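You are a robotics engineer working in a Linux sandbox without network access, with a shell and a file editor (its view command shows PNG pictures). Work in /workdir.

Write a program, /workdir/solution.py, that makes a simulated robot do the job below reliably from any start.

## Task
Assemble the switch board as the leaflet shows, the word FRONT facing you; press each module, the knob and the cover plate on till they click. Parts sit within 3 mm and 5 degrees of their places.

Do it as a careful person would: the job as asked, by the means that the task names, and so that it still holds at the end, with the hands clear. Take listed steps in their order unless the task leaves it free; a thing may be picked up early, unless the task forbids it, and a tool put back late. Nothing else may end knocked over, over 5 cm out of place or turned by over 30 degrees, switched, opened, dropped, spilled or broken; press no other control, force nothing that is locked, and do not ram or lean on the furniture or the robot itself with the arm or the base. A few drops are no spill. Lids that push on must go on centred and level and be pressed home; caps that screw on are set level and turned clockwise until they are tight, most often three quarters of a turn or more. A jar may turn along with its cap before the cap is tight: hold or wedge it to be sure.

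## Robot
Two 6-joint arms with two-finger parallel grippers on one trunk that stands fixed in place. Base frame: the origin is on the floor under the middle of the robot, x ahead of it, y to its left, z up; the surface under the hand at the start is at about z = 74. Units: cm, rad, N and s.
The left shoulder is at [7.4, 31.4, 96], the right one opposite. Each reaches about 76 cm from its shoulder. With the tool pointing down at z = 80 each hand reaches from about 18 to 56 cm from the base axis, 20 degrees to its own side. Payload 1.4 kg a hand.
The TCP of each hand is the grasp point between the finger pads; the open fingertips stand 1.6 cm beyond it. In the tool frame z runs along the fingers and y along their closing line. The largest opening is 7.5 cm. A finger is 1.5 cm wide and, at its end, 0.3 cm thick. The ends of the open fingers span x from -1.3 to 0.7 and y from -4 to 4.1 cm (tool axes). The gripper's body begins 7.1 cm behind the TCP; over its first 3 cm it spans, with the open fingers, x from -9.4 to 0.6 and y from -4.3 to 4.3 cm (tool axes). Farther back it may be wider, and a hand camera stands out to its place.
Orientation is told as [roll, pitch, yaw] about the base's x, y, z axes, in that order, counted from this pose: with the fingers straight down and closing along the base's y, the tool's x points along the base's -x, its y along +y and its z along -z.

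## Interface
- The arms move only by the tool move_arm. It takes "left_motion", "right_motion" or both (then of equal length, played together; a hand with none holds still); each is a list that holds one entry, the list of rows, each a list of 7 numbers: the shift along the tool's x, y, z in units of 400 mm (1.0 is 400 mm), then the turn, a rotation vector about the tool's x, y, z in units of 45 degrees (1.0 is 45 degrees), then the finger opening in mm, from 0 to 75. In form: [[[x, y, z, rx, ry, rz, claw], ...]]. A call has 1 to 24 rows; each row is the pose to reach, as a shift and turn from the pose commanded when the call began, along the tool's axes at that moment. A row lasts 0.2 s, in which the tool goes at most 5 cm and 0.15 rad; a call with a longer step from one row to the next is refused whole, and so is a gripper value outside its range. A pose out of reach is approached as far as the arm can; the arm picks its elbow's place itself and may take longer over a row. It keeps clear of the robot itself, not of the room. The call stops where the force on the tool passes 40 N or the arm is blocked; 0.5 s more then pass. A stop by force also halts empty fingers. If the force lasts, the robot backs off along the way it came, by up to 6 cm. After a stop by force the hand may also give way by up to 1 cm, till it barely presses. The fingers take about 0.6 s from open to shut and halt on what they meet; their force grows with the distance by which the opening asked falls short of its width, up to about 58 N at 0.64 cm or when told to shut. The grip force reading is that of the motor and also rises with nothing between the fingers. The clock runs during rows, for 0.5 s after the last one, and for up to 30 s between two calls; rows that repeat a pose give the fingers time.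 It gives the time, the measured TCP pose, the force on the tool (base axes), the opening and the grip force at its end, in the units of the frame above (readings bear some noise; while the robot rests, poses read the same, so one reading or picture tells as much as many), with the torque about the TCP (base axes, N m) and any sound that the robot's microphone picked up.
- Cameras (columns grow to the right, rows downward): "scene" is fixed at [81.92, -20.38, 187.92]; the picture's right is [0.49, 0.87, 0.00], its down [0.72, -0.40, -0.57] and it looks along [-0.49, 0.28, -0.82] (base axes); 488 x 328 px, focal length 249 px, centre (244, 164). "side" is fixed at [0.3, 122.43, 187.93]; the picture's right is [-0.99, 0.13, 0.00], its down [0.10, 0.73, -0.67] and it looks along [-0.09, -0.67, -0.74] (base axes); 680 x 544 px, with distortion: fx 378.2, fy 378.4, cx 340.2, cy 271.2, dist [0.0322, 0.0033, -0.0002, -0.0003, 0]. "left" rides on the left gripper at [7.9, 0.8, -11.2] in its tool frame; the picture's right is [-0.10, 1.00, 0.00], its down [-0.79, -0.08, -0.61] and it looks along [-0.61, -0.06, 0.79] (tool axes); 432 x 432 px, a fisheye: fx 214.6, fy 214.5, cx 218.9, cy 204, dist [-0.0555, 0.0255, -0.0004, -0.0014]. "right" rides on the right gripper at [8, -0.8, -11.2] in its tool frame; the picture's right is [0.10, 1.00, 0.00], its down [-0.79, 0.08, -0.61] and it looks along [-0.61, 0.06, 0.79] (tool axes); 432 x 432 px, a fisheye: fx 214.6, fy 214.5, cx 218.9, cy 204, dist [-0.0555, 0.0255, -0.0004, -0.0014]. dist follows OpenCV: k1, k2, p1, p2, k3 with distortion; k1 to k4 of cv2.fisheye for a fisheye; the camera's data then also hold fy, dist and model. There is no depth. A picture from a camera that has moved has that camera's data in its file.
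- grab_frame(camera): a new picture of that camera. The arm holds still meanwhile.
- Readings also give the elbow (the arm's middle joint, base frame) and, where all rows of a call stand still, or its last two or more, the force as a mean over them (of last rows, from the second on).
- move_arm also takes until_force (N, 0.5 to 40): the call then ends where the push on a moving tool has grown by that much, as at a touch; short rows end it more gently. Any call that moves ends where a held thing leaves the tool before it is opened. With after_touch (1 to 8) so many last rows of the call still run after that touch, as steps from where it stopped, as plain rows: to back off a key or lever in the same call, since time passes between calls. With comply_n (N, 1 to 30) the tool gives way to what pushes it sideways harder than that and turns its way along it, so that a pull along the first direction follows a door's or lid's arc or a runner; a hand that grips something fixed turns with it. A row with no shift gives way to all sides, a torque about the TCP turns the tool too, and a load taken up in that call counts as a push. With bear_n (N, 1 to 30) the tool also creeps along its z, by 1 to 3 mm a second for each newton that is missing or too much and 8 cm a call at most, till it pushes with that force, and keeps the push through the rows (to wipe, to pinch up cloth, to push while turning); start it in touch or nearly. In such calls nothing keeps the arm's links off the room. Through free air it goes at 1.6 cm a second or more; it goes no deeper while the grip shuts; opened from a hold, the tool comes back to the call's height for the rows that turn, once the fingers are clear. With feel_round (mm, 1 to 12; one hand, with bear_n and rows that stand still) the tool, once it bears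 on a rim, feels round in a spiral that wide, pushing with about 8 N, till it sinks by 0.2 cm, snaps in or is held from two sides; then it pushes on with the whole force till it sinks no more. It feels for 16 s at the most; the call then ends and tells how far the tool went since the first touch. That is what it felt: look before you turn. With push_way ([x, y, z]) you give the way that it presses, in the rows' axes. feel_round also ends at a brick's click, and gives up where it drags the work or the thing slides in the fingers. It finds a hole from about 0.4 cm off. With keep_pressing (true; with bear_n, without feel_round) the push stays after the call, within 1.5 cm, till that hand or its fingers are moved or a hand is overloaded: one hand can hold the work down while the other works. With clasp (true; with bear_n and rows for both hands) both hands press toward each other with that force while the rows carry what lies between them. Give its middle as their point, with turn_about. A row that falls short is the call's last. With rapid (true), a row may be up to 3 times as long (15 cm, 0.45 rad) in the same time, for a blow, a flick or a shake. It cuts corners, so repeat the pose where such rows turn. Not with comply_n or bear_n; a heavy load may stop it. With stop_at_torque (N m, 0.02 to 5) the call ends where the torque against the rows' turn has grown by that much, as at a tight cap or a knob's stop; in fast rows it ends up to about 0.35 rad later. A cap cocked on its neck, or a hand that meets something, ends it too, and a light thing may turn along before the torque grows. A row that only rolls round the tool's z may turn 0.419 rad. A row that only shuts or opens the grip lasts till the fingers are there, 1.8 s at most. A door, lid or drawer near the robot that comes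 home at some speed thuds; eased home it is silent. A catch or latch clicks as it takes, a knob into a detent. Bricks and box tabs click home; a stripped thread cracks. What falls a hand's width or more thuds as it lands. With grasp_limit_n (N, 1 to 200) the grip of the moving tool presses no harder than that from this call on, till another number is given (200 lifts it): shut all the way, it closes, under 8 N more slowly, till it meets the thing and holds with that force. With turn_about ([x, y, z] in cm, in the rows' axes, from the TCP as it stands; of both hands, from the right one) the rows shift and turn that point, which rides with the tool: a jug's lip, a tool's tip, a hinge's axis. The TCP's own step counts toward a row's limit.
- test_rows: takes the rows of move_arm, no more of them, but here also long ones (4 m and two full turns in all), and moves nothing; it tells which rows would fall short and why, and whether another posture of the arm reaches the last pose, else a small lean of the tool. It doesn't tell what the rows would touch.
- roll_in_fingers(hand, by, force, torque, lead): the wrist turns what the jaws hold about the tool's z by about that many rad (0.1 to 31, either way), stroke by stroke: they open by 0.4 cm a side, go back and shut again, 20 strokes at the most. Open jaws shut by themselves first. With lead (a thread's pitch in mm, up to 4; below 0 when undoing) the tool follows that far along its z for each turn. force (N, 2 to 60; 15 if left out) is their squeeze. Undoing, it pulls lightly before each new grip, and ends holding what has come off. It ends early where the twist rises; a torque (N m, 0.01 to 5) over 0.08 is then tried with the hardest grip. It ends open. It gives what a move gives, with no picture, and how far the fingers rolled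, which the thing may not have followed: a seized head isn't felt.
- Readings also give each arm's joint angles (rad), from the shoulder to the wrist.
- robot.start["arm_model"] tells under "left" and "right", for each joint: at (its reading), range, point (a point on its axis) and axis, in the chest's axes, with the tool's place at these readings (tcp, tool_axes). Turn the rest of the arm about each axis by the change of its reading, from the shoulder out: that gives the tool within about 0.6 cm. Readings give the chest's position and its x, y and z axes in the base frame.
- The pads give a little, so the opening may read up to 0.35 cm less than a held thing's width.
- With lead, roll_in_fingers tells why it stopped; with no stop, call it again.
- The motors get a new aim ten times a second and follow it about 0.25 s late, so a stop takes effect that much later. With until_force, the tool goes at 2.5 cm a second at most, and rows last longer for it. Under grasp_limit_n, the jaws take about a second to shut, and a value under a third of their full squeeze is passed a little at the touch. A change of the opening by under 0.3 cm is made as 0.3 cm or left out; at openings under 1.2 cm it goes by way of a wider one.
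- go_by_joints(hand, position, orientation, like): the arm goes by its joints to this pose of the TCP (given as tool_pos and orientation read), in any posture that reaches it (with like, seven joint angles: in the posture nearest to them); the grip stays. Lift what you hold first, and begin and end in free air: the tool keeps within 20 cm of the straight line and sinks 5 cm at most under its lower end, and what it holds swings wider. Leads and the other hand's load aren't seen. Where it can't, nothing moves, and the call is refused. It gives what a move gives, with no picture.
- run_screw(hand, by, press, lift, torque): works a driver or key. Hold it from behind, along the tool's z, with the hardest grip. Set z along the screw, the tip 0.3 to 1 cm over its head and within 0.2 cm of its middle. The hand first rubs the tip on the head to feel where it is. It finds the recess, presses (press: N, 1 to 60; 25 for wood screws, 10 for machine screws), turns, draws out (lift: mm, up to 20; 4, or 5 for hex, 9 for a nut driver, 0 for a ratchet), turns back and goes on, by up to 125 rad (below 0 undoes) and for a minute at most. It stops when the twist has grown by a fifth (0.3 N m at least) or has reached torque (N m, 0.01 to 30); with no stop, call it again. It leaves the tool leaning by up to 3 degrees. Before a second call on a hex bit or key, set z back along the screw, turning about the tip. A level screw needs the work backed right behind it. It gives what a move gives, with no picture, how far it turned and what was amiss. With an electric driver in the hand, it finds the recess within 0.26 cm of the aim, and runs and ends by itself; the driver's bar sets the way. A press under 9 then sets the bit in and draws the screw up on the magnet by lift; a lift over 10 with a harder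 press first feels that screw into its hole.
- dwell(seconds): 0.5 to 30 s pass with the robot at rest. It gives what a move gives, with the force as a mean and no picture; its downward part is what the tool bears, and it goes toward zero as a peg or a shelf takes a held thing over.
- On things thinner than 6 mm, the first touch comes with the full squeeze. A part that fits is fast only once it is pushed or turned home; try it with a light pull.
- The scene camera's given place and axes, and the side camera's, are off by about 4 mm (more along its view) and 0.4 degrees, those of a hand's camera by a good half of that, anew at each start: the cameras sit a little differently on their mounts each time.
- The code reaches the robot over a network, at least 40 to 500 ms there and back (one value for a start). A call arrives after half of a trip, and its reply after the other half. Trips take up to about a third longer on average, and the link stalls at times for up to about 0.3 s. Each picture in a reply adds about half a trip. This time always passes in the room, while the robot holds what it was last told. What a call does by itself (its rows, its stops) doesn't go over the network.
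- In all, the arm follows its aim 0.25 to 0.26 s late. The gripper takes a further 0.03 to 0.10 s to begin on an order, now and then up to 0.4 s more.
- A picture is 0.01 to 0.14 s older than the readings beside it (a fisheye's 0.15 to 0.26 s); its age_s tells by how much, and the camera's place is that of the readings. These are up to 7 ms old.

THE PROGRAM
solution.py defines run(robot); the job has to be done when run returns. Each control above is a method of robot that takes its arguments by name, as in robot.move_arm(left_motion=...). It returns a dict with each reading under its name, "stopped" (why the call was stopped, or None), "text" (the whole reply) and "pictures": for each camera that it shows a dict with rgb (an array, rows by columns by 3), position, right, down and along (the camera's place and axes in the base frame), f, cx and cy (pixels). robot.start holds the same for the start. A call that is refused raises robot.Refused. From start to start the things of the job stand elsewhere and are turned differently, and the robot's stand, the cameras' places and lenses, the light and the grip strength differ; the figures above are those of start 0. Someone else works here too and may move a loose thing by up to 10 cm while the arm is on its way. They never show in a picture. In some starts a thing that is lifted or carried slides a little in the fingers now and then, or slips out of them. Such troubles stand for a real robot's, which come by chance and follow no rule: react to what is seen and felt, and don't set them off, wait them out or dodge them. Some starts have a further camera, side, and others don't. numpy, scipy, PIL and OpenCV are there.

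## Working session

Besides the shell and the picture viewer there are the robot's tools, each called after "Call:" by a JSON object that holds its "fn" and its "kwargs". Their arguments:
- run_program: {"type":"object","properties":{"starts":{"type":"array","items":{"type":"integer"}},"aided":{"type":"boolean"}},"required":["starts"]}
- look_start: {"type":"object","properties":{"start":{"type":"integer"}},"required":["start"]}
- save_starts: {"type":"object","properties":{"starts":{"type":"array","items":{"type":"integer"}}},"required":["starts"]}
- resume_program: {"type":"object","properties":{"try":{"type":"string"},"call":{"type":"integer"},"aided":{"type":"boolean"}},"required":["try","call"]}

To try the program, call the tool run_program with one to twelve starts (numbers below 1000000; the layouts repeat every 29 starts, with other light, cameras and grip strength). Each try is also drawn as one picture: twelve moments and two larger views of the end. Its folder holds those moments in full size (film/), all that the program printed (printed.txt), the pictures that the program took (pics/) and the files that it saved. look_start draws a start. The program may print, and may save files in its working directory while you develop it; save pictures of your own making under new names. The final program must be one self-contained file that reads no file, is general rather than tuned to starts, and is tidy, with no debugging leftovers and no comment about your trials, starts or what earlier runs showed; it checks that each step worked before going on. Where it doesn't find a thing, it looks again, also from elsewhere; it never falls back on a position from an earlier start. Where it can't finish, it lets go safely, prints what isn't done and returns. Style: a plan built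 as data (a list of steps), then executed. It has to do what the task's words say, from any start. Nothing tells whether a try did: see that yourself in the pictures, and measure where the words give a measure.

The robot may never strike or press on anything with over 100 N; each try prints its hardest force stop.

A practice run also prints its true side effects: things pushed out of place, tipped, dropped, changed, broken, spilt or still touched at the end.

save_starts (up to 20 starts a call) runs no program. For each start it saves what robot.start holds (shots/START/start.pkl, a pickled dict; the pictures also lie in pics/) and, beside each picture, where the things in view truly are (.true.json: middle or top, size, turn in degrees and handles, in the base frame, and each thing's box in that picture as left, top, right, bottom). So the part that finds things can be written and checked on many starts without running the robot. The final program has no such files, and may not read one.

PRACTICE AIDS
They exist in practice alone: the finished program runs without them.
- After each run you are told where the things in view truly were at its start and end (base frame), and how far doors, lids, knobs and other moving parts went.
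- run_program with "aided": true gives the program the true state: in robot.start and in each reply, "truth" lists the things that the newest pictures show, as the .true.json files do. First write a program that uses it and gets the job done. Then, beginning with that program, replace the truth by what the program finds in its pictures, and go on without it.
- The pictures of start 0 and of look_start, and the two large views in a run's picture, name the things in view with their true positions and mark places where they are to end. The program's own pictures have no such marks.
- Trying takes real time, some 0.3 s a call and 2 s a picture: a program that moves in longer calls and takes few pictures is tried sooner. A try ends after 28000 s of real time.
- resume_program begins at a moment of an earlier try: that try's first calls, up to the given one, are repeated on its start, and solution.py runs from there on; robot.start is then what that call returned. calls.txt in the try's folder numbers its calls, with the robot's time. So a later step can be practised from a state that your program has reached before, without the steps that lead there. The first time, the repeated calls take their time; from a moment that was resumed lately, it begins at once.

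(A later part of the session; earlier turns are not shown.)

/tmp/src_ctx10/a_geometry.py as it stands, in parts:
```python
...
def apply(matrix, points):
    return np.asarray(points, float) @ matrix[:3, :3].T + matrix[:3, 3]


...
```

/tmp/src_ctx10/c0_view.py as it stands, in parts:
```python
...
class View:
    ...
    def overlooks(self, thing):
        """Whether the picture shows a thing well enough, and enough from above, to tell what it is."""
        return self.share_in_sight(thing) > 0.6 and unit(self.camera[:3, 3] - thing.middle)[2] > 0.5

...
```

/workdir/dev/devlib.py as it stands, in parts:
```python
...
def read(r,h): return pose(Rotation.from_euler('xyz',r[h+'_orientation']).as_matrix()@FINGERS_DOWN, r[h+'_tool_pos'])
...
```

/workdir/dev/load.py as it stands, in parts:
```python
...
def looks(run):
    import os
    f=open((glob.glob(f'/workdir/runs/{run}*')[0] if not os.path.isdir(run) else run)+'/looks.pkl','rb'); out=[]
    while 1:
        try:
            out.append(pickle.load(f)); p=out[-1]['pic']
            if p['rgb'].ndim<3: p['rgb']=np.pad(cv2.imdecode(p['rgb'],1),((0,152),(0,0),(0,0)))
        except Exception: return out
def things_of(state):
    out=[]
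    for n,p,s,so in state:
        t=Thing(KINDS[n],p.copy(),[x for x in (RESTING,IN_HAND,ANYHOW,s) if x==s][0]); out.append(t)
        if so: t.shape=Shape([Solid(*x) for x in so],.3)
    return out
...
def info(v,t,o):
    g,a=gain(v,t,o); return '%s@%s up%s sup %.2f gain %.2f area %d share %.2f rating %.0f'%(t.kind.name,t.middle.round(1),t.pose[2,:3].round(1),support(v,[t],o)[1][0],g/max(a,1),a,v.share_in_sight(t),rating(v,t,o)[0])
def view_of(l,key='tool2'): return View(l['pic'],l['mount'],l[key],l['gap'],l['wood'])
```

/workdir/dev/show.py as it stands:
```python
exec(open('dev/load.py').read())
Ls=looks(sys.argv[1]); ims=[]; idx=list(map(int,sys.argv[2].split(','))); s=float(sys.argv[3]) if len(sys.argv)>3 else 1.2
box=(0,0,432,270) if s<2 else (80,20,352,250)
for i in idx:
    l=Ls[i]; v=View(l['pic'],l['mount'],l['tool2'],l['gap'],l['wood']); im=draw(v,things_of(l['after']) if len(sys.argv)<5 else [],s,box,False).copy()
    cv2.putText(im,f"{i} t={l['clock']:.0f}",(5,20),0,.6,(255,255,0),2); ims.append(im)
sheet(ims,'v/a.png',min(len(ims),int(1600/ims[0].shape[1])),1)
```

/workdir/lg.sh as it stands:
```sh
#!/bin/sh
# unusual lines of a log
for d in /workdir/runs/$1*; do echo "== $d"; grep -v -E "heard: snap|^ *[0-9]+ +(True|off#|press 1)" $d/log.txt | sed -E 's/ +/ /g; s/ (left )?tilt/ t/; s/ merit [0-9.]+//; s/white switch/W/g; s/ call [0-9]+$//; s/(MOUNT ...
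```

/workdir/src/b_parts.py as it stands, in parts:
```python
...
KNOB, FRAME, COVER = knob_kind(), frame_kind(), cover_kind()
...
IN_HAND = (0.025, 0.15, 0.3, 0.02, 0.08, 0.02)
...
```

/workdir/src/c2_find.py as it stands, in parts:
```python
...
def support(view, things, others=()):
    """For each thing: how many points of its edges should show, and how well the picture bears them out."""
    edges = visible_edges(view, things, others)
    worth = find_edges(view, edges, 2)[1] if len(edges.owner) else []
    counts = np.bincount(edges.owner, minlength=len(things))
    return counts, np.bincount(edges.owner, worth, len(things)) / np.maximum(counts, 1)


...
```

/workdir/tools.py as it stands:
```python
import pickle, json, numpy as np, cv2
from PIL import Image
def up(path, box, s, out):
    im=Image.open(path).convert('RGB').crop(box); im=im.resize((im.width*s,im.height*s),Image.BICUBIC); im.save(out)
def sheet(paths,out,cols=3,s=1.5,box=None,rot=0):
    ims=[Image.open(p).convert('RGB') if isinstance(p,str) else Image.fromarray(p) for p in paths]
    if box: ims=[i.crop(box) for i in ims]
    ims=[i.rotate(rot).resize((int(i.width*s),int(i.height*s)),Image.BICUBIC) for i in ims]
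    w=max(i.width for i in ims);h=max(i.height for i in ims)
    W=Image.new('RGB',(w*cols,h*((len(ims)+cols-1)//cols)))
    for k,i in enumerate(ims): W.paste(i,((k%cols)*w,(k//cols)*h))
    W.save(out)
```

Call:
{"fn": "run_program", "kwargs": {"starts": [362,334,335,336,337,338,339,340,341,342,343,344]}}

```text
start 362: the program ran to its end; ended at 1234 s after 677 calls; force stops 0; side effects: none; picture: runs/061_start362/film.png
truly, at the start (base frame, cm): switch board frame middle [53.1, -0.3, 76.0], turned -69.0 degrees; white switch module middle [50.8, 29.3, 75.5], turned 45.0 degrees; white switch module middle [39.9, 42.4, 75.1], turned -87.0 degrees; black blank module middle [44.6, 23.8, 76.0], turned -90.0 degrees; white switch module middle [54.9, 16.0, 75.5], turned -65.0 degrees; fan regulator module middle [59.8, 31.8, 76.5], turned 170.0 degrees; green pilot light module middle [44.5, 19.3, 75.4], turned 90.0 degrees; red switch module middle [44.4, 35.3, 75.5], turned -19.0 degrees; three-pin outlet module middle [62.1, 24.1, 76.0], turned -155.0 degrees; white switch module middle [44.6, 29.8, 76.1], turned -90.0 degrees; black blank module middle [59.9, 37.4, 75.4], turned 96.0 degrees; round fan knob middle [61.5, 15.1, 75.2], turned -25.0 degrees; brown cover plate middle [51.8, -27.1, 76.6], turned -88.0 degrees; cover tray middle [51.8, -27.1, 75.1], turned -88.0 degrees; yellow t-shirt middle [40.4, 76.7, 76.8], its own corners (two of the hem, then the upper outer ends) [[38.1, 71.6, 74.1], [32.6, 81.8, 74.2], [32.2, 81.1, 74.2], [45.1, 74.3, 74.1]], the middle of its top edge [46.2, 81.5, 74.5], 19% lying open; module tray middle [52.8, 26.8, 74.7], turned -90.0 degrees
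truly, at the end (base frame, cm): switch board frame middle [30.9, 7.0, 76.0], turned -90.0 degrees; white switch module middle [34.7, 5.9, 77.6], turned 91.0 degrees; white switch module middle [27.0, 3.6, 77.6], turned 90.0 degrees; black blank module middle [34.7, 8.1, 77.4], turned 91.0 degrees; white switch module middle [34.7, 12.6, 77.6], turned 90.0 degrees; fan regulator module middle [34.8, 2.5, 78.0], turned 90.0 degrees; green pilot light module middle [27.0, 12.6, 77.4], turned 90.0 degrees; red switch module middle [27.0, 10.3, 77.5], turned 90.0 degrees; three-pin outlet module middle [27.1, 7.0, 77.5], turned -90.0 degrees; white switch module middle [34.7, 10.4, 77.5], turned 90.0 degrees; black blank module middle [27.1, 1.3, 77.4], turned 90.0 degrees; round fan knob middle [34.8, 2.5, 80.0], turned -115.0 degrees; brown cover plate middle [30.9, 7.0, 78.4], turned -89.0 degrees; cover tray middle [51.8, -27.1, 75.1], turned -88.0 degrees; module tray middle [52.8, 26.8, 74.7], turned -90.0 degrees; yellow t-shirt middle [40.4, 76.7, 76.8], its own corners (two of the hem, then the upper outer ends) [[38.1, 71.6, 74.1], [32.6, 81.8, 74.2], [32.2, 81.1, 74.2], [45.1, 74.3, 74.1]], the middle of its top edge [46.2, 81.5, 74.5], 19% lying open
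The switch board is assembled.

start 334: the program ran to its end; ended at 1939 s after 878 calls; force stops 0; side effects: none; picture: runs/061_start334/film.png
truly, at the start (base frame, cm): switch board frame middle [56.0, 4.6, 76.0], turned 15.0 degrees; white switch module middle [54.6, 36.3, 75.5], turned -95.0 degrees; white switch module middle [52.6, 47.4, 75.1], turned -84.0 degrees; black blank module middle [44.6, 28.8, 76.0], turned -90.0 degrees; white switch module middle [55.4, 21.8, 75.5], turned 11.0 degrees; fan regulator module middle [61.4, 41.6, 76.5], turned -69.0 degrees; green pilot light module middle [43.4, 21.7, 75.4], turned 78.0 degrees; red switch module middle [52.8, 28.8, 76.1], turned -90.0 degrees; three-pin outlet module middle [61.0, 31.3, 76.0], turned -90.0 degrees; white switch module middle [44.7, 38.2, 75.5], turned 79.0 degrees; black blank module middle [52.8, 40.8, 76.0], turned -90.0 degrees; round fan knob middle [61.0, 22.8, 75.2], turned -90.0 degrees; brown cover plate middle [53.3, -21.8, 76.6], turned -91.0 degrees; cover tray middle [53.3, -21.8, 75.1], turned -91.0 degrees; yellow t-shirt middle [40.4, 81.7, 76.8], its own corners (two of the hem, then the upper outer ends) [[38.1, 76.6, 74.1], [32.6, 86.8, 74.2], [32.2, 86.1, 74.2], [45.1, 79.3, 74.1]], the middle of its top edge [46.2, 86.5, 74.5], 19% lying open; module tray middle [52.8, 31.8, 74.7], turned -90.0 degrees
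truly, at the end (base frame, cm): switch board frame middle [31.2, 6.4, 76.0], turned -90.0 degrees; white switch module middle [35.0, 5.2, 77.5], turned 90.0 degrees; white switch module middle [35.0, 12.0, 77.6], turned 90.0 degrees; black blank module middle [35.0, 7.5, 77.5], turned 89.0 degrees; white switch module middle [27.3, 3.0, 77.5], turned 90.0 degrees; fan regulator module middle [35.0, 1.9, 78.0], turned 90.0 degrees; green pilot light module middle [27.3, 12.0, 77.5], turned 90.0 degrees; red switch module middle [27.3, 9.8, 77.6], turned 90.0 degrees; three-pin outlet module middle [27.3, 6.4, 77.5], turned -90.0 degrees; white switch module middle [35.0, 9.7, 77.6], turned 90.0 degrees; black blank module middle [27.3, 0.8, 77.4], turned -91.0 degrees; round fan knob middle [35.0, 1.9, 80.0], turned 148.0 degrees; brown cover plate middle [31.2, 6.4, 78.4], turned -91.0 degrees; module tray middle [52.8, 32.1, 74.7], turned -90.0 degrees; cover tray middle [53.3, -21.8, 75.1], turned -91.0 degrees; yellow t-shirt middle [40.4, 81.7, 76.8], its own corners (two of the hem, then the upper outer ends) [[38.1, 76.6, 74.1], [32.6, 86.8, 74.2], [32.2, 86.1, 74.2], [45.1, 79.3, 74.1]], the middle of its top edge [46.2, 86.5, 74.5], 19% lying open
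The switch board is assembled.

start 335: the program ran to its end; ended at 1295 s after 663 calls; force stops 1, the hardest at 40 N; side effects: none; picture: runs/061_start335/film.png
truly, at the start (base frame, cm): switch board frame middle [51.0, -2.6, 76.0], turned 1.0 degrees; white switch module middle [57.8, 24.8, 76.1], turned -90.0 degrees; white switch module middle [47.9, 29.8, 75.5], turned -98.0 degrees; black blank module middle [49.6, 18.8, 76.0], turned -90.0 degrees; white switch module middle [56.5, 10.7, 75.5], turned 83.0 degrees; fan regulator module middle [56.7, 19.5, 76.5], turned -176.0 degrees; green pilot light module middle [48.2, 10.4, 75.4], turned -87.0 degrees; red switch module middle [55.6, 40.1, 75.1], turned 67.0 degrees; three-pin outlet module middle [64.4, 23.3, 76.0], turned -169.0 degrees; white switch module middle [49.6, 24.8, 76.1], turned -90.0 degrees; black blank module middle [54.9, 30.2, 75.4], turned -27.0 degrees; round fan knob middle [65.8, 17.5, 75.2], turned 20.0 degrees; brown cover plate middle [58.2, -32.6, 76.6], turned -86.0 degrees; cover tray middle [58.2, -32.6, 75.1], turned -86.0 degrees; yellow t-shirt middle [45.4, 71.7, 76.8], its own corners (two of the hem, then the upper outer ends) [[43.1, 66.6, 74.1], [37.6, 76.8, 74.2], [37.2, 76.1, 74.2], [50.1, 69.3, 74.1]], the middle of its top edge [51.2, 76.5, 74.5], 19% lying open
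truly, at the end (base frame, cm): switch board frame middle [31.1, 6.6, 76.0], turned -92.0 degrees; white switch module middle [34.9, 5.3, 77.6], turned 88.0 degrees; white switch module middle [35.1, 9.8, 77.6], turned 88.0 degrees; black blank module middle [35.0, 7.6, 77.5], turned -92.0 degrees; white switch module middle [27.2, 3.3, 77.6], turned 88.0 degrees; fan regulator module middle [34.9, 2.0, 78.0], turned 88.0 degrees; green pilot light module middle [27.4, 12.3, 77.5], turned 89.0 degrees; red switch module middle [27.4, 10.1, 77.6], turned 88.0 degrees; three-pin outlet module middle [27.3, 6.7, 77.5], turned -92.0 degrees; white switch module middle [35.1, 12.1, 77.5], turned -92.0 degrees; black blank module middle [27.2, 1.1, 77.5], turned 88.0 degrees; round fan knob middle [34.9, 2.0, 80.0], turned -114.0 degrees; brown cover plate middle [31.1, 6.6, 78.4], turned -92.0 degrees; yellow t-shirt middle [45.4, 71.7, 76.8], its own corners (two of the hem, then the upper outer ends) [[43.1, 66.6, 74.1], [37.6, 76.8, 74.2], [37.2, 76.1, 74.2], [50.1, 69.3, 74.1]], the middle of its top edge [51.2, 76.5, 74.5], 19% lying open; cover tray middle [58.2, -32.6, 75.1], turned -86.0 degrees
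The switch board is assembled.

start 336: the program ran to its end; ended at 1082 s after 521 calls; force stops 0; side effects: none; picture: runs/061_start336/film.png
truly, at the start (base frame, cm): switch board frame middle [47.8, 5.2, 76.0], turned 175.0 degrees; white switch module middle [52.2, 32.8, 76.1], turned -87.0 degrees; white switch module middle [43.7, 38.3, 76.1], turned -87.0 degrees; black blank module middle [44.4, 26.3, 76.0], turned -87.0 degrees; white switch module middle [53.6, 49.5, 75.1], turned 84.0 degrees; fan regulator module middle [59.0, 36.6, 76.5], turned 145.0 degrees; green pilot light module middle [48.3, 21.4, 75.4], turned 107.0 degrees; red switch module middle [52.6, 26.8, 76.1], turned -87.0 degrees; three-pin outlet module middle [60.6, 29.7, 76.0], turned -87.0 degrees; white switch module middle [44.0, 32.3, 76.1], turned -87.0 degrees; black blank module middle [51.9, 38.7, 76.0], turned -87.0 degrees; round fan knob middle [57.9, 23.1, 75.2], turned -71.0 degrees; brown cover plate middle [51.9, -20.7, 76.6], turned -94.0 degrees; cover tray middle [51.9, -20.7, 75.1], turned -94.0 degrees; yellow t-shirt middle [40.4, 81.7, 76.8], its own corners (two of the hem, then the upper outer ends) [[38.1, 76.6, 74.1], [32.6, 86.8, 74.2], [32.2, 86.1, 74.2], [45.1, 79.3, 74.1]], the middle of its top edge [46.2, 86.5, 74.5], 19% lying open
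truly, at the end (base frame, cm): switch board frame middle [31.4, 6.1, 76.0], turned -91.0 degrees; white switch module middle [35.2, 4.9, 77.5], turned -91.0 degrees; white switch module middle [35.3, 9.4, 77.6], turned 89.0 degrees; black blank module middle [27.5, 0.5, 77.5], turned -91.0 degrees; white switch module middle [27.5, 2.7, 77.5], turned 90.0 degrees; fan regulator module middle [35.2, 1.5, 78.0], turned 90.0 degrees; green pilot light module middle [27.6, 11.7, 77.4], turned 90.0 degrees; red switch module middle [27.6, 9.5, 77.5], turned -91.0 degrees; three-pin outlet module middle [27.6, 6.1, 77.5], turned -91.0 degrees; white switch module middle [35.3, 11.7, 77.6], turned 89.0 degrees; black blank module middle [35.3, 7.2, 77.4], turned 89.0 degrees; round fan knob middle [35.2, 1.5, 80.0], turned 138.0 degrees; brown cover plate middle [31.4, 6.1, 78.4], turned -90.0 degrees; module tray middle [52.4, 29.8, 74.7], turned -87.0 degrees; cover tray middle [51.9, -20.7, 75.1], turned -94.0 degrees; yellow t-shirt middle [40.4, 81.7, 76.8], its own corners (two of the hem, then the upper outer ends) [[38.1, 76.6, 74.1], [32.6, 86.8, 74.2], [32.2, 86.1, 74.2], [45.1, 79.3, 74.1]], the middle of its top edge [46.2, 86.5, 74.5], 19% lying open
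The switch board is assembled.

start 337: the program ran to its end; ended at 1126 s after 609 calls; force stops 0; side effects: none; picture: runs/061_start337/film.png
truly, at the start (base frame, cm): switch board frame middle [56.6, -4.7, 76.0], turned 7.0 degrees; white switch module middle [52.8, 24.8, 76.1], turned -90.0 degrees; white switch module middle [44.3, 30.0, 75.5], turned 146.0 degrees; black blank module middle [44.6, 18.8, 76.0], turned -90.0 degrees; white switch module middle [52.8, 12.8, 76.1], turned -90.0 degrees; fan regulator module middle [61.0, 29.8, 76.5], turned -90.0 degrees; green pilot light module middle [45.5, 13.6, 75.4], turned 104.0 degrees; red switch module middle [52.8, 18.8, 76.1], turned -90.0 degrees; three-pin outlet module middle [59.6, 22.7, 76.0], turned -100.0 degrees; white switch module middle [44.6, 24.8, 76.1], turned -90.0 degrees; black blank module middle [55.6, 31.0, 75.4], turned 22.0 degrees; round fan knob middle [62.2, 12.1, 75.2], turned -60.0 degrees; brown cover plate middle [52.1, -31.3, 76.6], turned -87.0 degrees; cover tray middle [52.1, -31.3, 75.1], turned -87.0 degrees; yellow t-shirt middle [40.4, 71.7, 76.8], its own corners (two of the hem, then the upper outer ends) [[38.1, 66.6, 74.1], [32.6, 76.8, 74.2], [32.2, 76.1, 74.2], [45.1, 69.3, 74.1]], the middle of its top edge [46.2, 76.5, 74.5], 19% lying open; module tray middle [52.8, 21.8, 74.7], turned -90.0 degrees
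truly, at the end (base frame, cm): switch board frame middle [30.9, 7.1, 76.0], turned -90.0 degrees; white switch module middle [34.7, 6.0, 77.5], turned 90.0 degrees; white switch module middle [27.0, 3.7, 77.6], turned 90.0 degrees; black blank module middle [34.7, 8.2, 77.5], turned -90.0 degrees; white switch module middle [34.7, 10.5, 77.5], turned -90.0 degrees; fan regulator module middle [34.8, 2.6, 78.0], turned 90.0 degrees; green pilot light module middle [27.0, 12.7, 77.5], turned 90.0 degrees; red switch module middle [27.0, 10.5, 77.5], turned -90.0 degrees; three-pin outlet module middle [27.1, 7.1, 77.5], turned -90.0 degrees; white switch module middle [34.7, 12.7, 77.6], turned 90.0 degrees; black blank module middle [27.1, 1.5, 77.5], turned 90.0 degrees; round fan knob middle [34.8, 2.6, 80.0], turned -59.0 degrees; brown cover plate middle [30.9, 7.1, 78.4], turned 89.0 degrees; cover tray middle [52.1, -31.3, 75.1], turned -87.0 degrees; yellow t-shirt middle [40.4, 71.7, 76.8], its own corners (two of the hem, then the upper outer ends) [[38.1, 66.6, 74.1], [32.6, 76.8, 74.2], [32.2, 76.1, 74.2], [45.1, 69.3, 74.1]], the middle of its top edge [46.2, 76.5, 74.5], 19% lying open; module tray middle [52.8, 21.8, 74.7], turned -90.0 degrees
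The switch board is assembled.

start 338: the program ran to its end; ended at 1228 s after 638 calls; force stops 0; side effects: none; picture: runs/061_start338/film.png
truly, at the start (base frame, cm): switch board frame middle [55.5, -4.0, 76.0], turned -104.0 degrees; white switch module middle [55.0, 26.3, 75.5], turned -21.0 degrees; white switch module middle [49.3, 31.4, 76.1], turned -90.0 degrees; black blank module middle [49.3, 19.4, 76.0], turned -90.0 degrees; white switch module middle [57.4, 13.4, 76.1], turned -90.0 degrees; fan regulator module middle [65.7, 30.4, 76.5], turned -90.0 degrees; green pilot light module middle [51.1, 12.6, 75.4], turned 155.0 degrees; red switch module middle [57.8, 21.2, 75.5], turned 104.0 degrees; three-pin outlet module middle [65.7, 21.9, 76.0], turned -90.0 degrees; white switch module middle [49.3, 25.4, 76.1], turned -90.0 degrees; black blank module middle [57.5, 31.4, 76.0], turned -90.0 degrees; round fan knob middle [64.1, 11.2, 75.2], turned -90.0 degrees; brown cover plate middle [57.2, -30.6, 76.6], turned -83.0 degrees; cover tray middle [57.2, -30.6, 75.1], turned -83.0 degrees; yellow t-shirt middle [45.4, 71.7, 76.8], its own corners (two of the hem, then the upper outer ends) [[43.1, 66.6, 74.1], [37.6, 76.8, 74.2], [37.2, 76.1, 74.2], [50.1, 69.3, 74.1]], the middle of its top edge [51.2, 76.5, 74.5], 19% lying open
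truly, at the end (base frame, cm): switch board frame middle [31.4, 6.2, 76.0], turned -91.0 degrees; white switch module middle [35.2, 4.9, 77.6], turned 88.0 degrees; white switch module middle [35.4, 11.7, 77.6], turned 88.0 degrees; black blank module middle [35.2, 7.2, 77.5], turned -92.0 degrees; white switch module middle [27.4, 2.9, 77.6], turned 88.0 degrees; fan regulator module middle [35.1, 1.6, 78.0], turned 88.0 degrees; green pilot light module middle [27.7, 11.9, 77.5], turned 89.0 degrees; red switch module middle [27.6, 9.6, 77.6], turned 88.0 degrees; three-pin outlet module middle [27.5, 6.3, 77.5], turned -92.0 degrees; white switch module middle [35.3, 9.4, 77.6], turned 88.0 degrees; black blank module middle [27.3, 0.6, 77.5], turned 88.0 degrees; round fan knob middle [35.1, 1.6, 80.0], turned 176.0 degrees; brown cover plate middle [31.4, 6.2, 78.4], turned -92.0 degrees; yellow t-shirt middle [45.4, 71.7, 76.8], its own corners (two of the hem, then the upper outer ends) [[43.1, 66.6, 74.1], [37.6, 76.8, 74.2], [37.2, 76.1, 74.2], [50.1, 69.3, 74.1]], the middle of its top edge [51.2, 76.5, 74.5], 19% lying open; cover tray middle [57.2, -30.6, 75.1], turned -83.0 degrees; module tray middle [57.5, 22.4, 74.7], turned -90.0 degrees
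The switch board is assembled.

start 339: the program ran to its end; ended at 1366 s after 626 calls; force stops 0; side effects: none; picture: runs/061_start339/film.png
truly, at the start (base frame, cm): switch board frame middle [55.8, -4.6, 76.0], turned -99.0 degrees; white switch module middle [52.4, 24.0, 76.1], turned -89.0 degrees; white switch module middle [44.1, 29.9, 76.1], turned -89.0 degrees; black blank module middle [42.6, 12.5, 75.4], turned 102.0 degrees; white switch module middle [52.6, 11.0, 75.5], turned 45.0 degrees; fan regulator module middle [60.5, 29.1, 76.5], turned -89.0 degrees; green pilot light module middle [50.8, 16.9, 75.4], turned -82.0 degrees; red switch module middle [33.9, 39.9, 75.1], turned 101.0 degrees; three-pin outlet module middle [60.7, 20.6, 76.0], turned -89.0 degrees; white switch module middle [45.1, 22.2, 75.5], turned -125.0 degrees; black blank module middle [52.3, 30.0, 76.0], turned -89.0 degrees; round fan knob middle [60.8, 12.1, 75.2], turned -89.0 degrees; brown cover plate middle [53.1, -28.6, 76.6], turned -89.0 degrees; yellow t-shirt middle [40.4, 71.7, 76.8], its own corners (two of the hem, then the upper outer ends) [[38.1, 66.6, 74.1], [32.6, 76.8, 74.2], [32.2, 76.1, 74.2], [45.1, 69.3, 74.1]], the middle of its top edge [46.2, 76.5, 74.5], 19% lying open; cover tray middle [53.1, -28.6, 75.1], turned -89.0 degrees; module tray middle [52.5, 21.0, 74.7], turned -89.0 degrees
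truly, at the end (base frame, cm): switch board frame middle [31.0, 6.1, 76.0], turned -92.0 degrees; white switch module middle [35.0, 9.3, 77.6], turned -91.0 degrees; white switch module middle [35.0, 11.6, 77.6], turned 88.0 degrees; black blank module middle [27.0, 0.6, 77.5], turned 88.0 degrees; white switch module middle [34.8, 4.8, 77.6], turned 88.0 degrees; fan regulator module middle [34.8, 1.5, 78.0], turned 89.0 degrees; green pilot light module middle [27.3, 11.8, 77.5], turned 88.0 degrees; red switch module middle [27.2, 9.6, 77.6], turned 88.0 degrees; three-pin outlet module middle [27.2, 6.2, 77.5], turned -92.0 degrees; white switch module middle [27.1, 2.8, 77.5], turned 89.0 degrees; black blank module middle [34.9, 7.1, 77.4], turned 89.0 degrees; round fan knob middle [34.8, 1.5, 80.0], turned 165.0 degrees; brown cover plate middle [31.0, 6.1, 78.4], turned -92.0 degrees; cover tray middle [53.1, -28.6, 75.1], turned -89.0 degrees; yellow t-shirt middle [40.4, 71.7, 76.8], its own corners (two of the hem, then the upper outer ends) [[38.1, 66.6, 74.1], [32.6, 76.8, 74.2], [32.2, 76.1, 74.2], [45.1, 69.3, 74.1]], the middle of its top edge [46.2, 76.5, 74.5], 19% lying open; module tray middle [52.4, 21.0, 74.7], turned -89.0 degrees
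The switch board is assembled.

start 340: the program ran to its end; ended at 1184 s after 637 calls; force stops 0; side effects: none; picture: runs/061_start340/film.png
truly, at the start (base frame, cm): switch board frame middle [52.5, -1.4, 76.0], turned -81.0 degrees; white switch module middle [52.9, 28.0, 76.1], turned -91.0 degrees; white switch module middle [44.8, 34.1, 76.1], turned -91.0 degrees; black blank module middle [46.4, 22.9, 75.4], turned -120.0 degrees; white switch module middle [50.6, 14.2, 75.5], turned 94.0 degrees; fan regulator module middle [61.2, 32.9, 76.5], turned -91.0 degrees; green pilot light module middle [44.5, 16.1, 76.0], turned -91.0 degrees; red switch module middle [52.8, 22.0, 76.1], turned -91.0 degrees; three-pin outlet module middle [61.0, 24.4, 76.0], turned -91.0 degrees; white switch module middle [44.7, 28.1, 76.1], turned -91.0 degrees; black blank module middle [51.4, 35.8, 75.4], turned -99.0 degrees; round fan knob middle [61.9, 17.6, 75.2], turned -122.0 degrees; brown cover plate middle [53.4, -25.5, 76.6], turned -89.0 degrees; yellow t-shirt middle [40.4, 76.7, 76.8], its own corners (two of the hem, then the upper outer ends) [[38.1, 71.6, 74.1], [32.6, 81.8, 74.2], [32.2, 81.1, 74.2], [45.1, 74.3, 74.1]], the middle of its top edge [46.2, 81.5, 74.5], 19% lying open; cover tray middle [53.4, -25.5, 75.1], turned -89.0 degrees; module tray middle [52.8, 25.0, 74.7], turned -91.0 degrees
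truly, at the end (base frame, cm): switch board frame middle [31.0, 6.7, 76.0], turned -89.0 degrees; white switch module middle [34.7, 12.4, 77.6], turned 92.0 degrees; white switch module middle [34.8, 5.6, 77.6], turned 91.0 degrees; black blank module middle [34.8, 7.9, 77.5], turned 92.0 degrees; white switch module middle [27.2, 3.2, 77.6], turned 91.0 degrees; fan regulator module middle [34.9, 2.3, 78.0], turned 92.0 degrees; green pilot light module middle [27.0, 12.2, 77.5], turned 91.0 degrees; red switch module middle [27.0, 9.9, 77.6], turned -89.0 degrees; three-pin outlet module middle [27.1, 6.6, 77.5], turned -88.0 degrees; white switch module middle [34.7, 10.1, 77.6], turned 92.0 degrees; black blank module middle [27.2, 1.0, 77.5], turned 91.0 degrees; round fan knob middle [34.9, 2.3, 80.0], turned 131.0 degrees; brown cover plate middle [31.0, 6.7, 78.4], turned 91.0 degrees; cover tray middle [53.4, -25.5, 75.1], turned -89.0 degrees; module tray middle [52.8, 25.0, 74.7], turned -91.0 degrees; yellow t-shirt middle [40.4, 76.7, 76.8], its own corners (two of the hem, then the upper outer ends) [[38.1, 71.6, 74.1], [32.6, 81.8, 74.2], [32.2, 81.1, 74.2], [45.1, 74.3, 74.1]], the middle of its top edge [46.2, 81.5, 74.5], 19% lying open
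The switch board is assembled.

start 341: the program ran to its end; ended at 1601 s after 732 calls; force stops 0; side effects: none; picture: runs/061_start341/film.png
truly, at the start (base frame, cm): switch board frame middle [53.5, -10.2, 76.0], turned 164.0 degrees; white switch module middle [52.8, 19.8, 76.1], turned -90.0 degrees; white switch module middle [40.2, 32.4, 75.1], turned -84.0 degrees; black blank module middle [44.5, 5.7, 75.4], turned 93.0 degrees; white switch module middle [52.8, 7.8, 76.1], turned -90.0 degrees; fan regulator module middle [61.0, 24.8, 76.5], turned -90.0 degrees; green pilot light module middle [61.7, 11.4, 75.4], turned -89.0 degrees; red switch module middle [49.6, 12.1, 75.5], turned 96.0 degrees; three-pin outlet module middle [61.0, 16.3, 76.0], turned -90.0 degrees; white switch module middle [45.3, 16.3, 75.5], turned -60.0 degrees; black blank module middle [49.7, 27.8, 75.4], turned 77.0 degrees; round fan knob middle [61.0, 7.8, 75.2], turned -90.0 degrees; brown cover plate middle [53.3, -36.6, 76.6], turned -88.0 degrees; yellow t-shirt middle [40.4, 66.7, 76.8], its own corners (two of the hem, then the upper outer ends) [[38.1, 61.6, 74.1], [32.6, 71.8, 74.2], [32.2, 71.1, 74.2], [45.1, 64.3, 74.1]], the middle of its top edge [46.2, 71.5, 74.5], 19% lying open; cover tray middle [53.3, -36.6, 75.1], turned -88.0 degrees; module tray middle [52.8, 16.8, 74.7], turned -90.0 degrees
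truly, at the end (base frame, cm): switch board frame middle [30.6, 6.3, 76.0], turned -91.0 degrees; white switch module middle [34.5, 11.9, 77.6], turned -91.0 degrees; white switch module middle [26.7, 2.9, 77.5], turned 89.0 degrees; black blank module middle [34.4, 7.4, 77.5], turned 89.0 degrees; white switch module middle [34.4, 5.1, 77.5], turned -90.0 degrees; fan regulator module middle [34.4, 1.7, 78.0], turned 89.0 degrees; green pilot light module middle [26.8, 11.9, 77.5], turned 89.0 degrees; red switch module middle [26.8, 9.7, 77.6], turned 89.0 degrees; three-pin outlet module middle [26.8, 6.3, 77.5], turned -90.0 degrees; white switch module middle [34.5, 9.6, 77.6], turned 89.0 degrees; black blank module middle [26.7, 0.7, 77.5], turned 89.0 degrees; round fan knob middle [34.4, 1.7, 80.0], turned 51.0 degrees; brown cover plate middle [30.6, 6.3, 78.4], turned -91.0 degrees; yellow t-shirt middle [40.4, 66.7, 76.8], its own corners (two of the hem, then the upper outer ends) [[38.1, 61.6, 74.1], [32.6, 71.8, 74.2], [32.2, 71.1, 74.2], [45.1, 64.3, 74.1]], the middle of its top edge [46.2, 71.5, 74.5], 19% lying open; cover tray middle [53.3, -36.6, 75.1], turned -88.0 degrees; module tray middle [52.3, 16.3, 74.7], turned -87.0 degrees
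The switch board is assembled.

start 342: the program ran to its end; ended at 1021 s after 572 calls; force stops 0; side effects: none; picture: runs/061_start342/film.png
truly, at the start (base frame, cm): switch board frame middle [51.9, -0.6, 76.0], turned -89.0 degrees; white switch module middle [53.2, 26.8, 76.1], turned -91.0 degrees; white switch module middle [43.9, 34.0, 75.5], turned -59.0 degrees; black blank module middle [44.9, 20.9, 76.0], turned -91.0 degrees; white switch module middle [53.0, 14.8, 76.1], turned -91.0 degrees; fan regulator module middle [59.3, 34.2, 76.5], turned 176.0 degrees; green pilot light module middle [44.8, 14.9, 76.0], turned -91.0 degrees; red switch module middle [53.1, 20.8, 76.1], turned -91.0 degrees; three-pin outlet module middle [61.4, 24.8, 76.0], turned 38.0 degrees; white switch module middle [45.0, 26.9, 76.1], turned -91.0 degrees; black blank module middle [53.3, 32.8, 76.0], turned -91.0 degrees; round fan knob middle [61.2, 14.6, 75.2], turned -91.0 degrees; brown cover plate middle [52.4, -29.5, 76.6], turned -99.0 degrees; yellow t-shirt middle [40.4, 71.7, 76.8], its own corners (two of the hem, then the upper outer ends) [[38.1, 66.6, 74.1], [32.6, 76.8, 74.2], [32.2, 76.1, 74.2], [45.1, 69.3, 74.1]], the middle of its top edge [46.2, 76.5, 74.5], 19% lying open; cover tray middle [52.4, -29.5, 75.1], turned -99.0 degrees; module tray middle [53.1, 23.8, 74.7], turned -91.0 degrees
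truly, at the end (base frame, cm): switch board frame middle [31.1, 7.1, 76.0], turned -89.0 degrees; white switch module middle [34.9, 10.5, 77.6], turned 91.0 degrees; white switch module middle [27.3, 3.7, 77.5], turned 91.0 degrees; black blank module middle [34.9, 8.2, 77.5], turned -90.0 degrees; white switch module middle [34.9, 6.0, 77.5], turned 90.0 degrees; fan regulator module middle [35.0, 2.6, 78.0], turned 90.0 degrees; green pilot light module middle [27.2, 12.7, 77.4], turned -90.0 degrees; red switch module middle [27.2, 10.4, 77.6], turned 91.0 degrees; three-pin outlet module middle [27.3, 7.0, 77.5], turned -89.0 degrees; white switch module middle [34.9, 12.7, 77.6], turned 90.0 degrees; black blank module middle [27.3, 1.4, 77.5], turned -89.0 degrees; round fan knob middle [35.0, 2.6, 80.0], turned -166.0 degrees; brown cover plate middle [31.1, 7.1, 78.4], turned -90.0 degrees; cover tray middle [52.4, -29.5, 75.1], turned -99.0 degrees; yellow t-shirt middle [40.4, 71.7, 76.8], its own corners (two of the hem, then the upper outer ends) [[38.1, 66.6, 74.1], [32.6, 76.8, 74.2], [32.2, 76.1, 74.2], [45.1, 69.3, 74.1]], the middle of its top edge [46.2, 76.5, 74.5], 19% lying open; module tray middle [53.1, 23.8, 74.7], turned -91.0 degrees
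The switch board is assembled.

start 343: the program ran to its end; ended at 1448 s after 810 calls; force stops 1, the hardest at 40 N; side effects: none; picture: runs/061_start343/film.png
truly, at the start (base frame, cm): switch board frame middle [49.2, -8.9, 76.0], turned -85.0 degrees; white switch module middle [43.7, 5.4, 75.5], turned -89.0 degrees; white switch module middle [43.7, 23.9, 75.5], turned 104.0 degrees; black blank module middle [52.5, 13.9, 75.4], turned -45.0 degrees; white switch module middle [52.8, 7.8, 76.1], turned -90.0 degrees; fan regulator module middle [61.0, 24.8, 76.5], turned -90.0 degrees; green pilot light module middle [44.8, 15.9, 75.4], turned 91.0 degrees; red switch module middle [34.8, 35.0, 75.1], turned 60.0 degrees; three-pin outlet module middle [62.2, 17.0, 76.0], turned 119.0 degrees; white switch module middle [44.6, 19.8, 76.1], turned -90.0 degrees; black blank module middle [52.9, 27.8, 75.4], turned 105.0 degrees; round fan knob middle [59.0, 8.1, 75.2], turned 28.0 degrees; brown cover plate middle [53.0, -33.3, 76.6], turned -91.0 degrees; yellow t-shirt middle [40.4, 66.7, 76.8], its own corners (two of the hem, then the upper outer ends) [[38.1, 61.6, 74.1], [32.6, 71.8, 74.2], [32.2, 71.1, 74.2], [45.1, 64.3, 74.1]], the middle of its top edge [46.2, 71.5, 74.5], 19% lying open; cover tray middle [53.0, -33.3, 75.1], turned -91.0 degrees; module tray middle [52.8, 16.8, 74.7], turned -90.0 degrees
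truly, at the end (base frame, cm): switch board frame middle [31.3, 6.8, 76.0], turned -90.0 degrees; white switch module middle [27.4, 3.4, 77.5], turned 89.0 degrees; white switch module middle [35.1, 10.1, 77.6], turned 89.0 degrees; black blank module middle [35.1, 7.9, 77.4], turned 89.0 degrees; white switch module middle [35.1, 5.6, 77.5], turned 89.0 degrees; fan regulator module middle [35.1, 2.3, 78.0], turned -90.0 degrees; green pilot light module middle [27.5, 12.4, 77.4], turned 89.0 degrees; red switch module middle [27.4, 10.2, 77.6], turned 89.0 degrees; three-pin outlet module middle [27.4, 6.8, 77.5], turned -90.0 degrees; white switch module middle [35.2, 12.4, 77.6], turned -91.0 degrees; black blank module middle [27.4, 1.2, 77.4], turned 90.0 degrees; round fan knob middle [35.1, 2.3, 80.0], turned -37.0 degrees; brown cover plate middle [31.3, 6.8, 78.4], turned -90.0 degrees; yellow t-shirt middle [40.4, 66.7, 76.8], its own corners (two of the hem, then the upper outer ends) [[38.1, 61.6, 74.1], [32.6, 71.8, 74.2], [32.2, 71.1, 74.2], [45.1, 64.3, 74.1]], the middle of its top edge [46.2, 71.5, 74.5], 19% lying open; cover tray middle [53.0, -33.3, 75.1], turned -91.0 degrees; module tray middle [52.7, 17.0, 74.7], turned -90.0 degrees
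The switch board is assembled.

start 344: the program ran to its end; ended at 1433 s after 673 calls; force stops 0; side effects: none; picture: runs/061_start344/film.png
truly, at the start (base frame, cm): switch board frame middle [55.6, -3.4, 76.0], turned -163.0 degrees; white switch module middle [54.4, 23.8, 75.5], turned -144.0 degrees; white switch module middle [43.5, 32.2, 75.5], turned -144.0 degrees; black blank module middle [46.9, 18.7, 75.4], turned 85.0 degrees; white switch module middle [52.8, 12.8, 76.1], turned -90.0 degrees; fan regulator module middle [61.0, 29.8, 76.5], turned -90.0 degrees; green pilot light module middle [44.6, 12.8, 76.0], turned -90.0 degrees; red switch module middle [52.8, 18.8, 76.1], turned -90.0 degrees; three-pin outlet module middle [61.0, 21.3, 76.0], turned -90.0 degrees; white switch module middle [43.3, 26.1, 75.5], turned 12.0 degrees; black blank module middle [48.6, 25.0, 75.4], turned -85.0 degrees; round fan knob middle [61.4, 15.3, 75.2], turned -24.0 degrees; brown cover plate middle [52.2, -33.8, 76.6], turned -97.0 degrees; yellow t-shirt middle [40.4, 71.7, 76.8], its own corners (two of the hem, then the upper outer ends) [[38.1, 66.6, 74.1], [32.6, 76.8, 74.2], [32.2, 76.1, 74.2], [45.1, 69.3, 74.1]], the middle of its top edge [46.2, 76.5, 74.5], 19% lying open; cover tray middle [52.2, -33.8, 75.1], turned -97.0 degrees; module tray middle [52.8, 21.8, 74.7], turned -90.0 degrees
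truly, at the end (base frame, cm): switch board frame middle [30.9, 6.4, 76.0], turned -89.0 degrees; white switch module middle [34.7, 9.8, 77.6], turned 91.0 degrees; white switch module middle [27.1, 3.0, 77.6], turned 91.0 degrees; black blank module middle [27.1, 0.7, 77.5], turned 91.0 degrees; white switch module middle [34.7, 12.0, 77.6], turned -90.0 degrees; fan regulator module middle [34.8, 1.9, 78.0], turned 91.0 degrees; green pilot light module middle [27.0, 12.0, 77.5], turned -90.0 degrees; red switch module middle [27.0, 9.7, 77.6], turned 91.0 degrees; three-pin outlet module middle [27.0, 6.3, 77.5], turned -90.0 degrees; white switch module middle [34.7, 5.3, 77.6], turned 91.0 degrees; black blank module middle [34.7, 7.5, 77.5], turned 91.0 degrees; round fan knob middle [34.8, 1.9, 80.0], turned -114.0 degrees; brown cover plate middle [30.9, 6.4, 78.4], turned -89.0 degrees; cover tray middle [52.2, -33.8, 75.1], turned -97.0 degrees; yellow t-shirt middle [40.4, 71.7, 76.8], its own corners (two of the hem, then the upper outer ends) [[38.1, 66.6, 74.1], [32.6, 76.8, 74.2], [32.2, 76.1, 74.2], [45.1, 69.3, 74.1]], the middle of its top edge [46.2, 76.5, 74.5], 19% lying open; module tray middle [52.8, 21.8, 74.7], turned -90.0 degrees
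The switch board is assembled.
```

```bash
cd /workdir && ./lg.sh 061 'TROUBLE|False \[|pop|thud|leaves|left the' 150
```

```text
== /workdir/runs/061_start334
 135 False [] 
 514 TROUBLE the frame is not where it was
 580 TROUBLE the frame is not where it was
 644 TROUBLE the frame is not where it was
 712 TROUBLE the frame is not where it was
 777 TROUBLE the frame is not where it was
== /workdir/runs/061_start335
 382 TROUBLE the left arm was stopped short
 405 False [4.41, 6.61] 
 746 False [5.7, 1.63] 
== /workdir/runs/061_start336
 385 False [4.41, 6.61] 
== /workdir/runs/061_start337
 48 False [] 
 818 False [5.74, 1.58] 
== /workdir/runs/061_start338
== /workdir/runs/061_start339
 97 False [1.68, 3.88] 
== /workdir/runs/061_start340
== /workdir/runs/061_start341
 726 False [0.96, 3.96] 
== /workdir/runs/061_start342
 314 False [4.4, 6.62] 
 788 TROUBLE the blank won't go into its slot
== /workdir/runs/061_start343
 55 False [] 
 895 False [3.74, 5.54] 
1232 TROUBLE the left arm was stopped short
1235 TROUBLE the knob did not click
1271 TROUBLE the left arm was stopped short
1274 TROUBLE the knob did not click
== /workdir/runs/061_start344
1333 TROUBLE the right arm was stopped short
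1337 TROUBLE the cover did not click
== /workdir/runs/061_start362
 456 False [5.71, 1.54] 
 480 False [4.34, 6.75] 
```

```bash
cd /workdir && cat > /tmp/k.py <<'EOF'
exec(open('dev/load.py').read())
import glob
for run in sorted(glob.glob('runs/061_*')):
    f=open(run+'/looks.pkl','rb'); out=[]
    for i in range(30):
        l=pickle.load(f)
        for t in things_of(l['after']):
            if t.slack is IN_HAND and t.kind is FRAME:
                out.append('%.1f'%(apply(t.pose,t.shape.points)[:,2].min()-74))
    print(run[-3:],' '.join(out),end=' | ')
EOF
python3 /tmp/k.py
```

```text
334 6.0 | 335 5.5 5.8 | 336 5.4 5.0 | 337 5.0 4.2 7.2 5.2 | 338 4.7 4.2 | 339 4.7 4.6 | 340 5.0 5.1 | 341 5.2 5.6 | 342 4.9 5.0 | 343 5.8 3.9 | 344 4.6 5.1 | 362 5.1 5.0 | 
```

```bash
cd /workdir && cut -c1-200 runs/061_start334/log.txt | awk '$1>=440 && $1<=900'
```

```text
 447   look#62 hand 0.1 0.0 +blank[45. 29.]
 447 pick? white switch [31.9 30.2 75. ] up [-1.   0.   0.1] left tilt 30 w 4.5 open 6.7 merit 11.6 [31.98 30.  ] #63 call 170
 457   look#63 hand 0.2 0.5 -blank[56. 41.]
 468     True 4.42 [-0.12 -0.03  0.18  0.04  1.54 -0.07]
 490   look#69 hand 0.3 0.3 +blank[53. 41.]
 490 pick? white switch [31.9 30.5 75.6] up [ 0. -0.  1.] left tilt -0 w 4.5 open 6.7 merit 6.3 last #70 call 190
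 506     True 4.4 [ 0.1   0.01 -0.11 -0.03 -2.85  0.14]
 514   look#75 hand 0.1 0.4 -frame[32.  7.]
 514 TROUBLE the frame is not where it was
 514 RECOVER #76 call 203
 518   look#76 hand 0.1 0.2 -blank[45. 29.] +blank[46. 31.]
 522   look#77 hand 0.1 0.4 -blank[46. 31.] +blank[45. 29.]
 546   look#80 hand 0.1 0.5 +frame[32.  7.]
 546 pick? white switch [31.8 30.4 75.6] up [ 0. -0.  1.] left tilt -0 w 4.5 open 6.7 merit 6.3 last #81 call 217
 568     True 4.42 [ 0.06 -0.   -0.07 -0.02 -2.85  0.14]
 580   look#87 hand 0.1 0.4 -frame[32.  7.]
 580 TROUBLE the frame is not where it was
 580 RECOVER #88 call 233
 611   look#92 hand 0.0 0.2 +frame[32.  7.]
 611 pick? white switch [31.7 30.3 75.6] up [ 0. -0.  1.] left tilt -0 w 4.5 open 6.7 merit 6.3 last #93 call 247
 633     True 4.42 [ 0.13  0.02 -0.1  -0.14 -2.2   0.18]
 644   look#99 hand 0.1 0.3 -frame[32.  7.]
 644 TROUBLE the frame is not where it was
 644 RECOVER #100 call 263
 676   look#104 hand 0.2 0.2 +frame[32.  7.]
 676 pick? white switch [32.  30.5 75.6] up [ 0. -0.  1.] left tilt -0 w 4.5 open 6.7 merit 6.3 last #105 call 277
 701     True 4.42 [-0.04 -0.03  0.01  0.19 -1.91 -0.13]
 712   look#112 hand 0.1 0.4 -frame[32.  7.]
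 712 TROUBLE the frame is not where it was
 712 RECOVER #113 call 295
 744   look#117 hand 0.1 0.2 +frame[32.  7.]
 744 pick? white switch [31.7 30.2 75.6] up [ 0. -0.  1.] left tilt -0 w 4.5 open 6.7 merit 6.3 last #118 call 309
 766     True 4.42 [ 0.05  0.02  0.03  0.03 -2.28 -0.09]
 777   look#124 hand 0.1 0.4 -frame[31.  7.]
 777 TROUBLE the frame is not where it was
 777 RECOVER #125 call 325
 809   look#129 hand 0.1 0.2 +frame[32.  7.]
 809 pick? white switch [31.7 30.1 75.6] up [ 0. -0.  1.] left tilt -0 w 4.5 open 6.7 merit 6.3 last #130 call 339
 830     True 4.42 [-0.05 -0.03  0.08  0.09 -1.42 -0.13]
 851    off#137 [ 0.1  -0.01  1.5   0.85  0.68 -0.36] True
 868    call 366 None ['heard: snap'] [-0.2, 0.6, 18.3]
 870 press 1 3 [-0.05 -0.08 -0.89  0.01  0.14  0.05]
 872 MOUNT white switch [ 0.05  0.04  1.5   0.83  0.71 -0.45] board [ 31.59   6.6  -89.55] #138 call 368
 872 pick? blank [44.9 28.8 76. ] up [-0. -0.  1.] left tilt 0 w 4.5 open 6.7 merit 6.3 last #139 call 369
 894     True 4.42 [ 0.06 -0.01  0.    0.06 -1.24  0.06]
```

```bash
cd /workdir && python3 dev/show.py 061_start334 74,75,86,87,136,137 && cat > /tmp/k.py <<'EOF'
exec(open('dev/load.py').read())
np.set_printoptions(suppress=True,precision=2,linewidth=200)
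L=looks('061_start334')
for i in (74,75,86,87,98,99,111,112,123,124,134,135,136):
    l=L[i]; v=view_of(l); B=things_of(l['before']); T=things_of(l['after'])
    fr=[t for t in T if t.kind is FRAME] or [t for t in B if t.kind is FRAME]
    o=[t for t in T if t.kind is not FRAME]
    print(i,any(t.kind is FRAME for t in T),info(v,fr[0],o),support(v,fr,o)[0],len(fr[0].shape.points),v.overlooks(fr[0]))
EOF
python3 /tmp/k.py
```

```text
74 True frame@[31.5  6.8 76.5] up[ 0. -0.  1.] sup 0.26 gain 1.80 area 14733 share 0.71 rating 9624 [360] 948 True
75 False frame@[31.5  6.8 76.5] up[ 0. -0.  1.] sup 0.24 gain 1.82 area 15336 share 0.67 rating 9481 [358] 948 True
86 True frame@[31.6  6.8 76.5] up[0. 0. 1.] sup 0.28 gain 1.83 area 15543 share 0.68 rating 10871 [359] 948 True
87 False frame@[31.6  6.8 76.5] up[0. 0. 1.] sup 0.21 gain 1.82 area 16110 share 0.65 rating 9174 [353] 948 True
98 True frame@[31.7  6.8 76.5] up[0. 0. 1.] sup 0.25 gain 1.80 area 15732 share 0.68 rating 9835 [359] 948 True
99 False frame@[31.7  6.8 76.5] up[0. 0. 1.] sup 0.20 gain 1.73 area 16245 share 0.66 rating 8400 [354] 948 True
111 True frame@[31.5  6.8 76.5] up[ 0. -0.  1.] sup 0.29 gain 1.90 area 15399 share 0.68 rating 11438 [357] 948 True
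112 False frame@[31.5  6.8 76.5] up[ 0. -0.  1.] sup 0.23 gain 1.87 area 16191 share 0.66 rating 9866 [352] 948 True
123 True frame@[31.5  6.8 76.5] up[ 0. -0.  1.] sup 0.27 gain 1.84 area 15363 share 0.67 rating 10358 [356] 948 True
124 False frame@[31.5  6.8 76.5] up[ 0. -0.  1.] sup 0.21 gain 1.86 area 15993 share 0.66 rating 9198 [356] 948 True
134 True frame@[31.5  6.8 76.5] up[ 0. -0.  1.] sup 0.31 gain 1.88 area 14175 share 0.70 rating 10913 [361] 948 True
135 True frame@[31.5  6.8 76.5] up[ 0. -0.  1.] sup 0.28 gain 1.83 area 15318 share 0.68 rating 10773 [357] 948 True
136 True frame@[31.6  6.7 76.5] up[0. 0. 1.] sup 0.26 gain 1.86 area 15705 share 0.66 rating 10510 [355] 948 True
```

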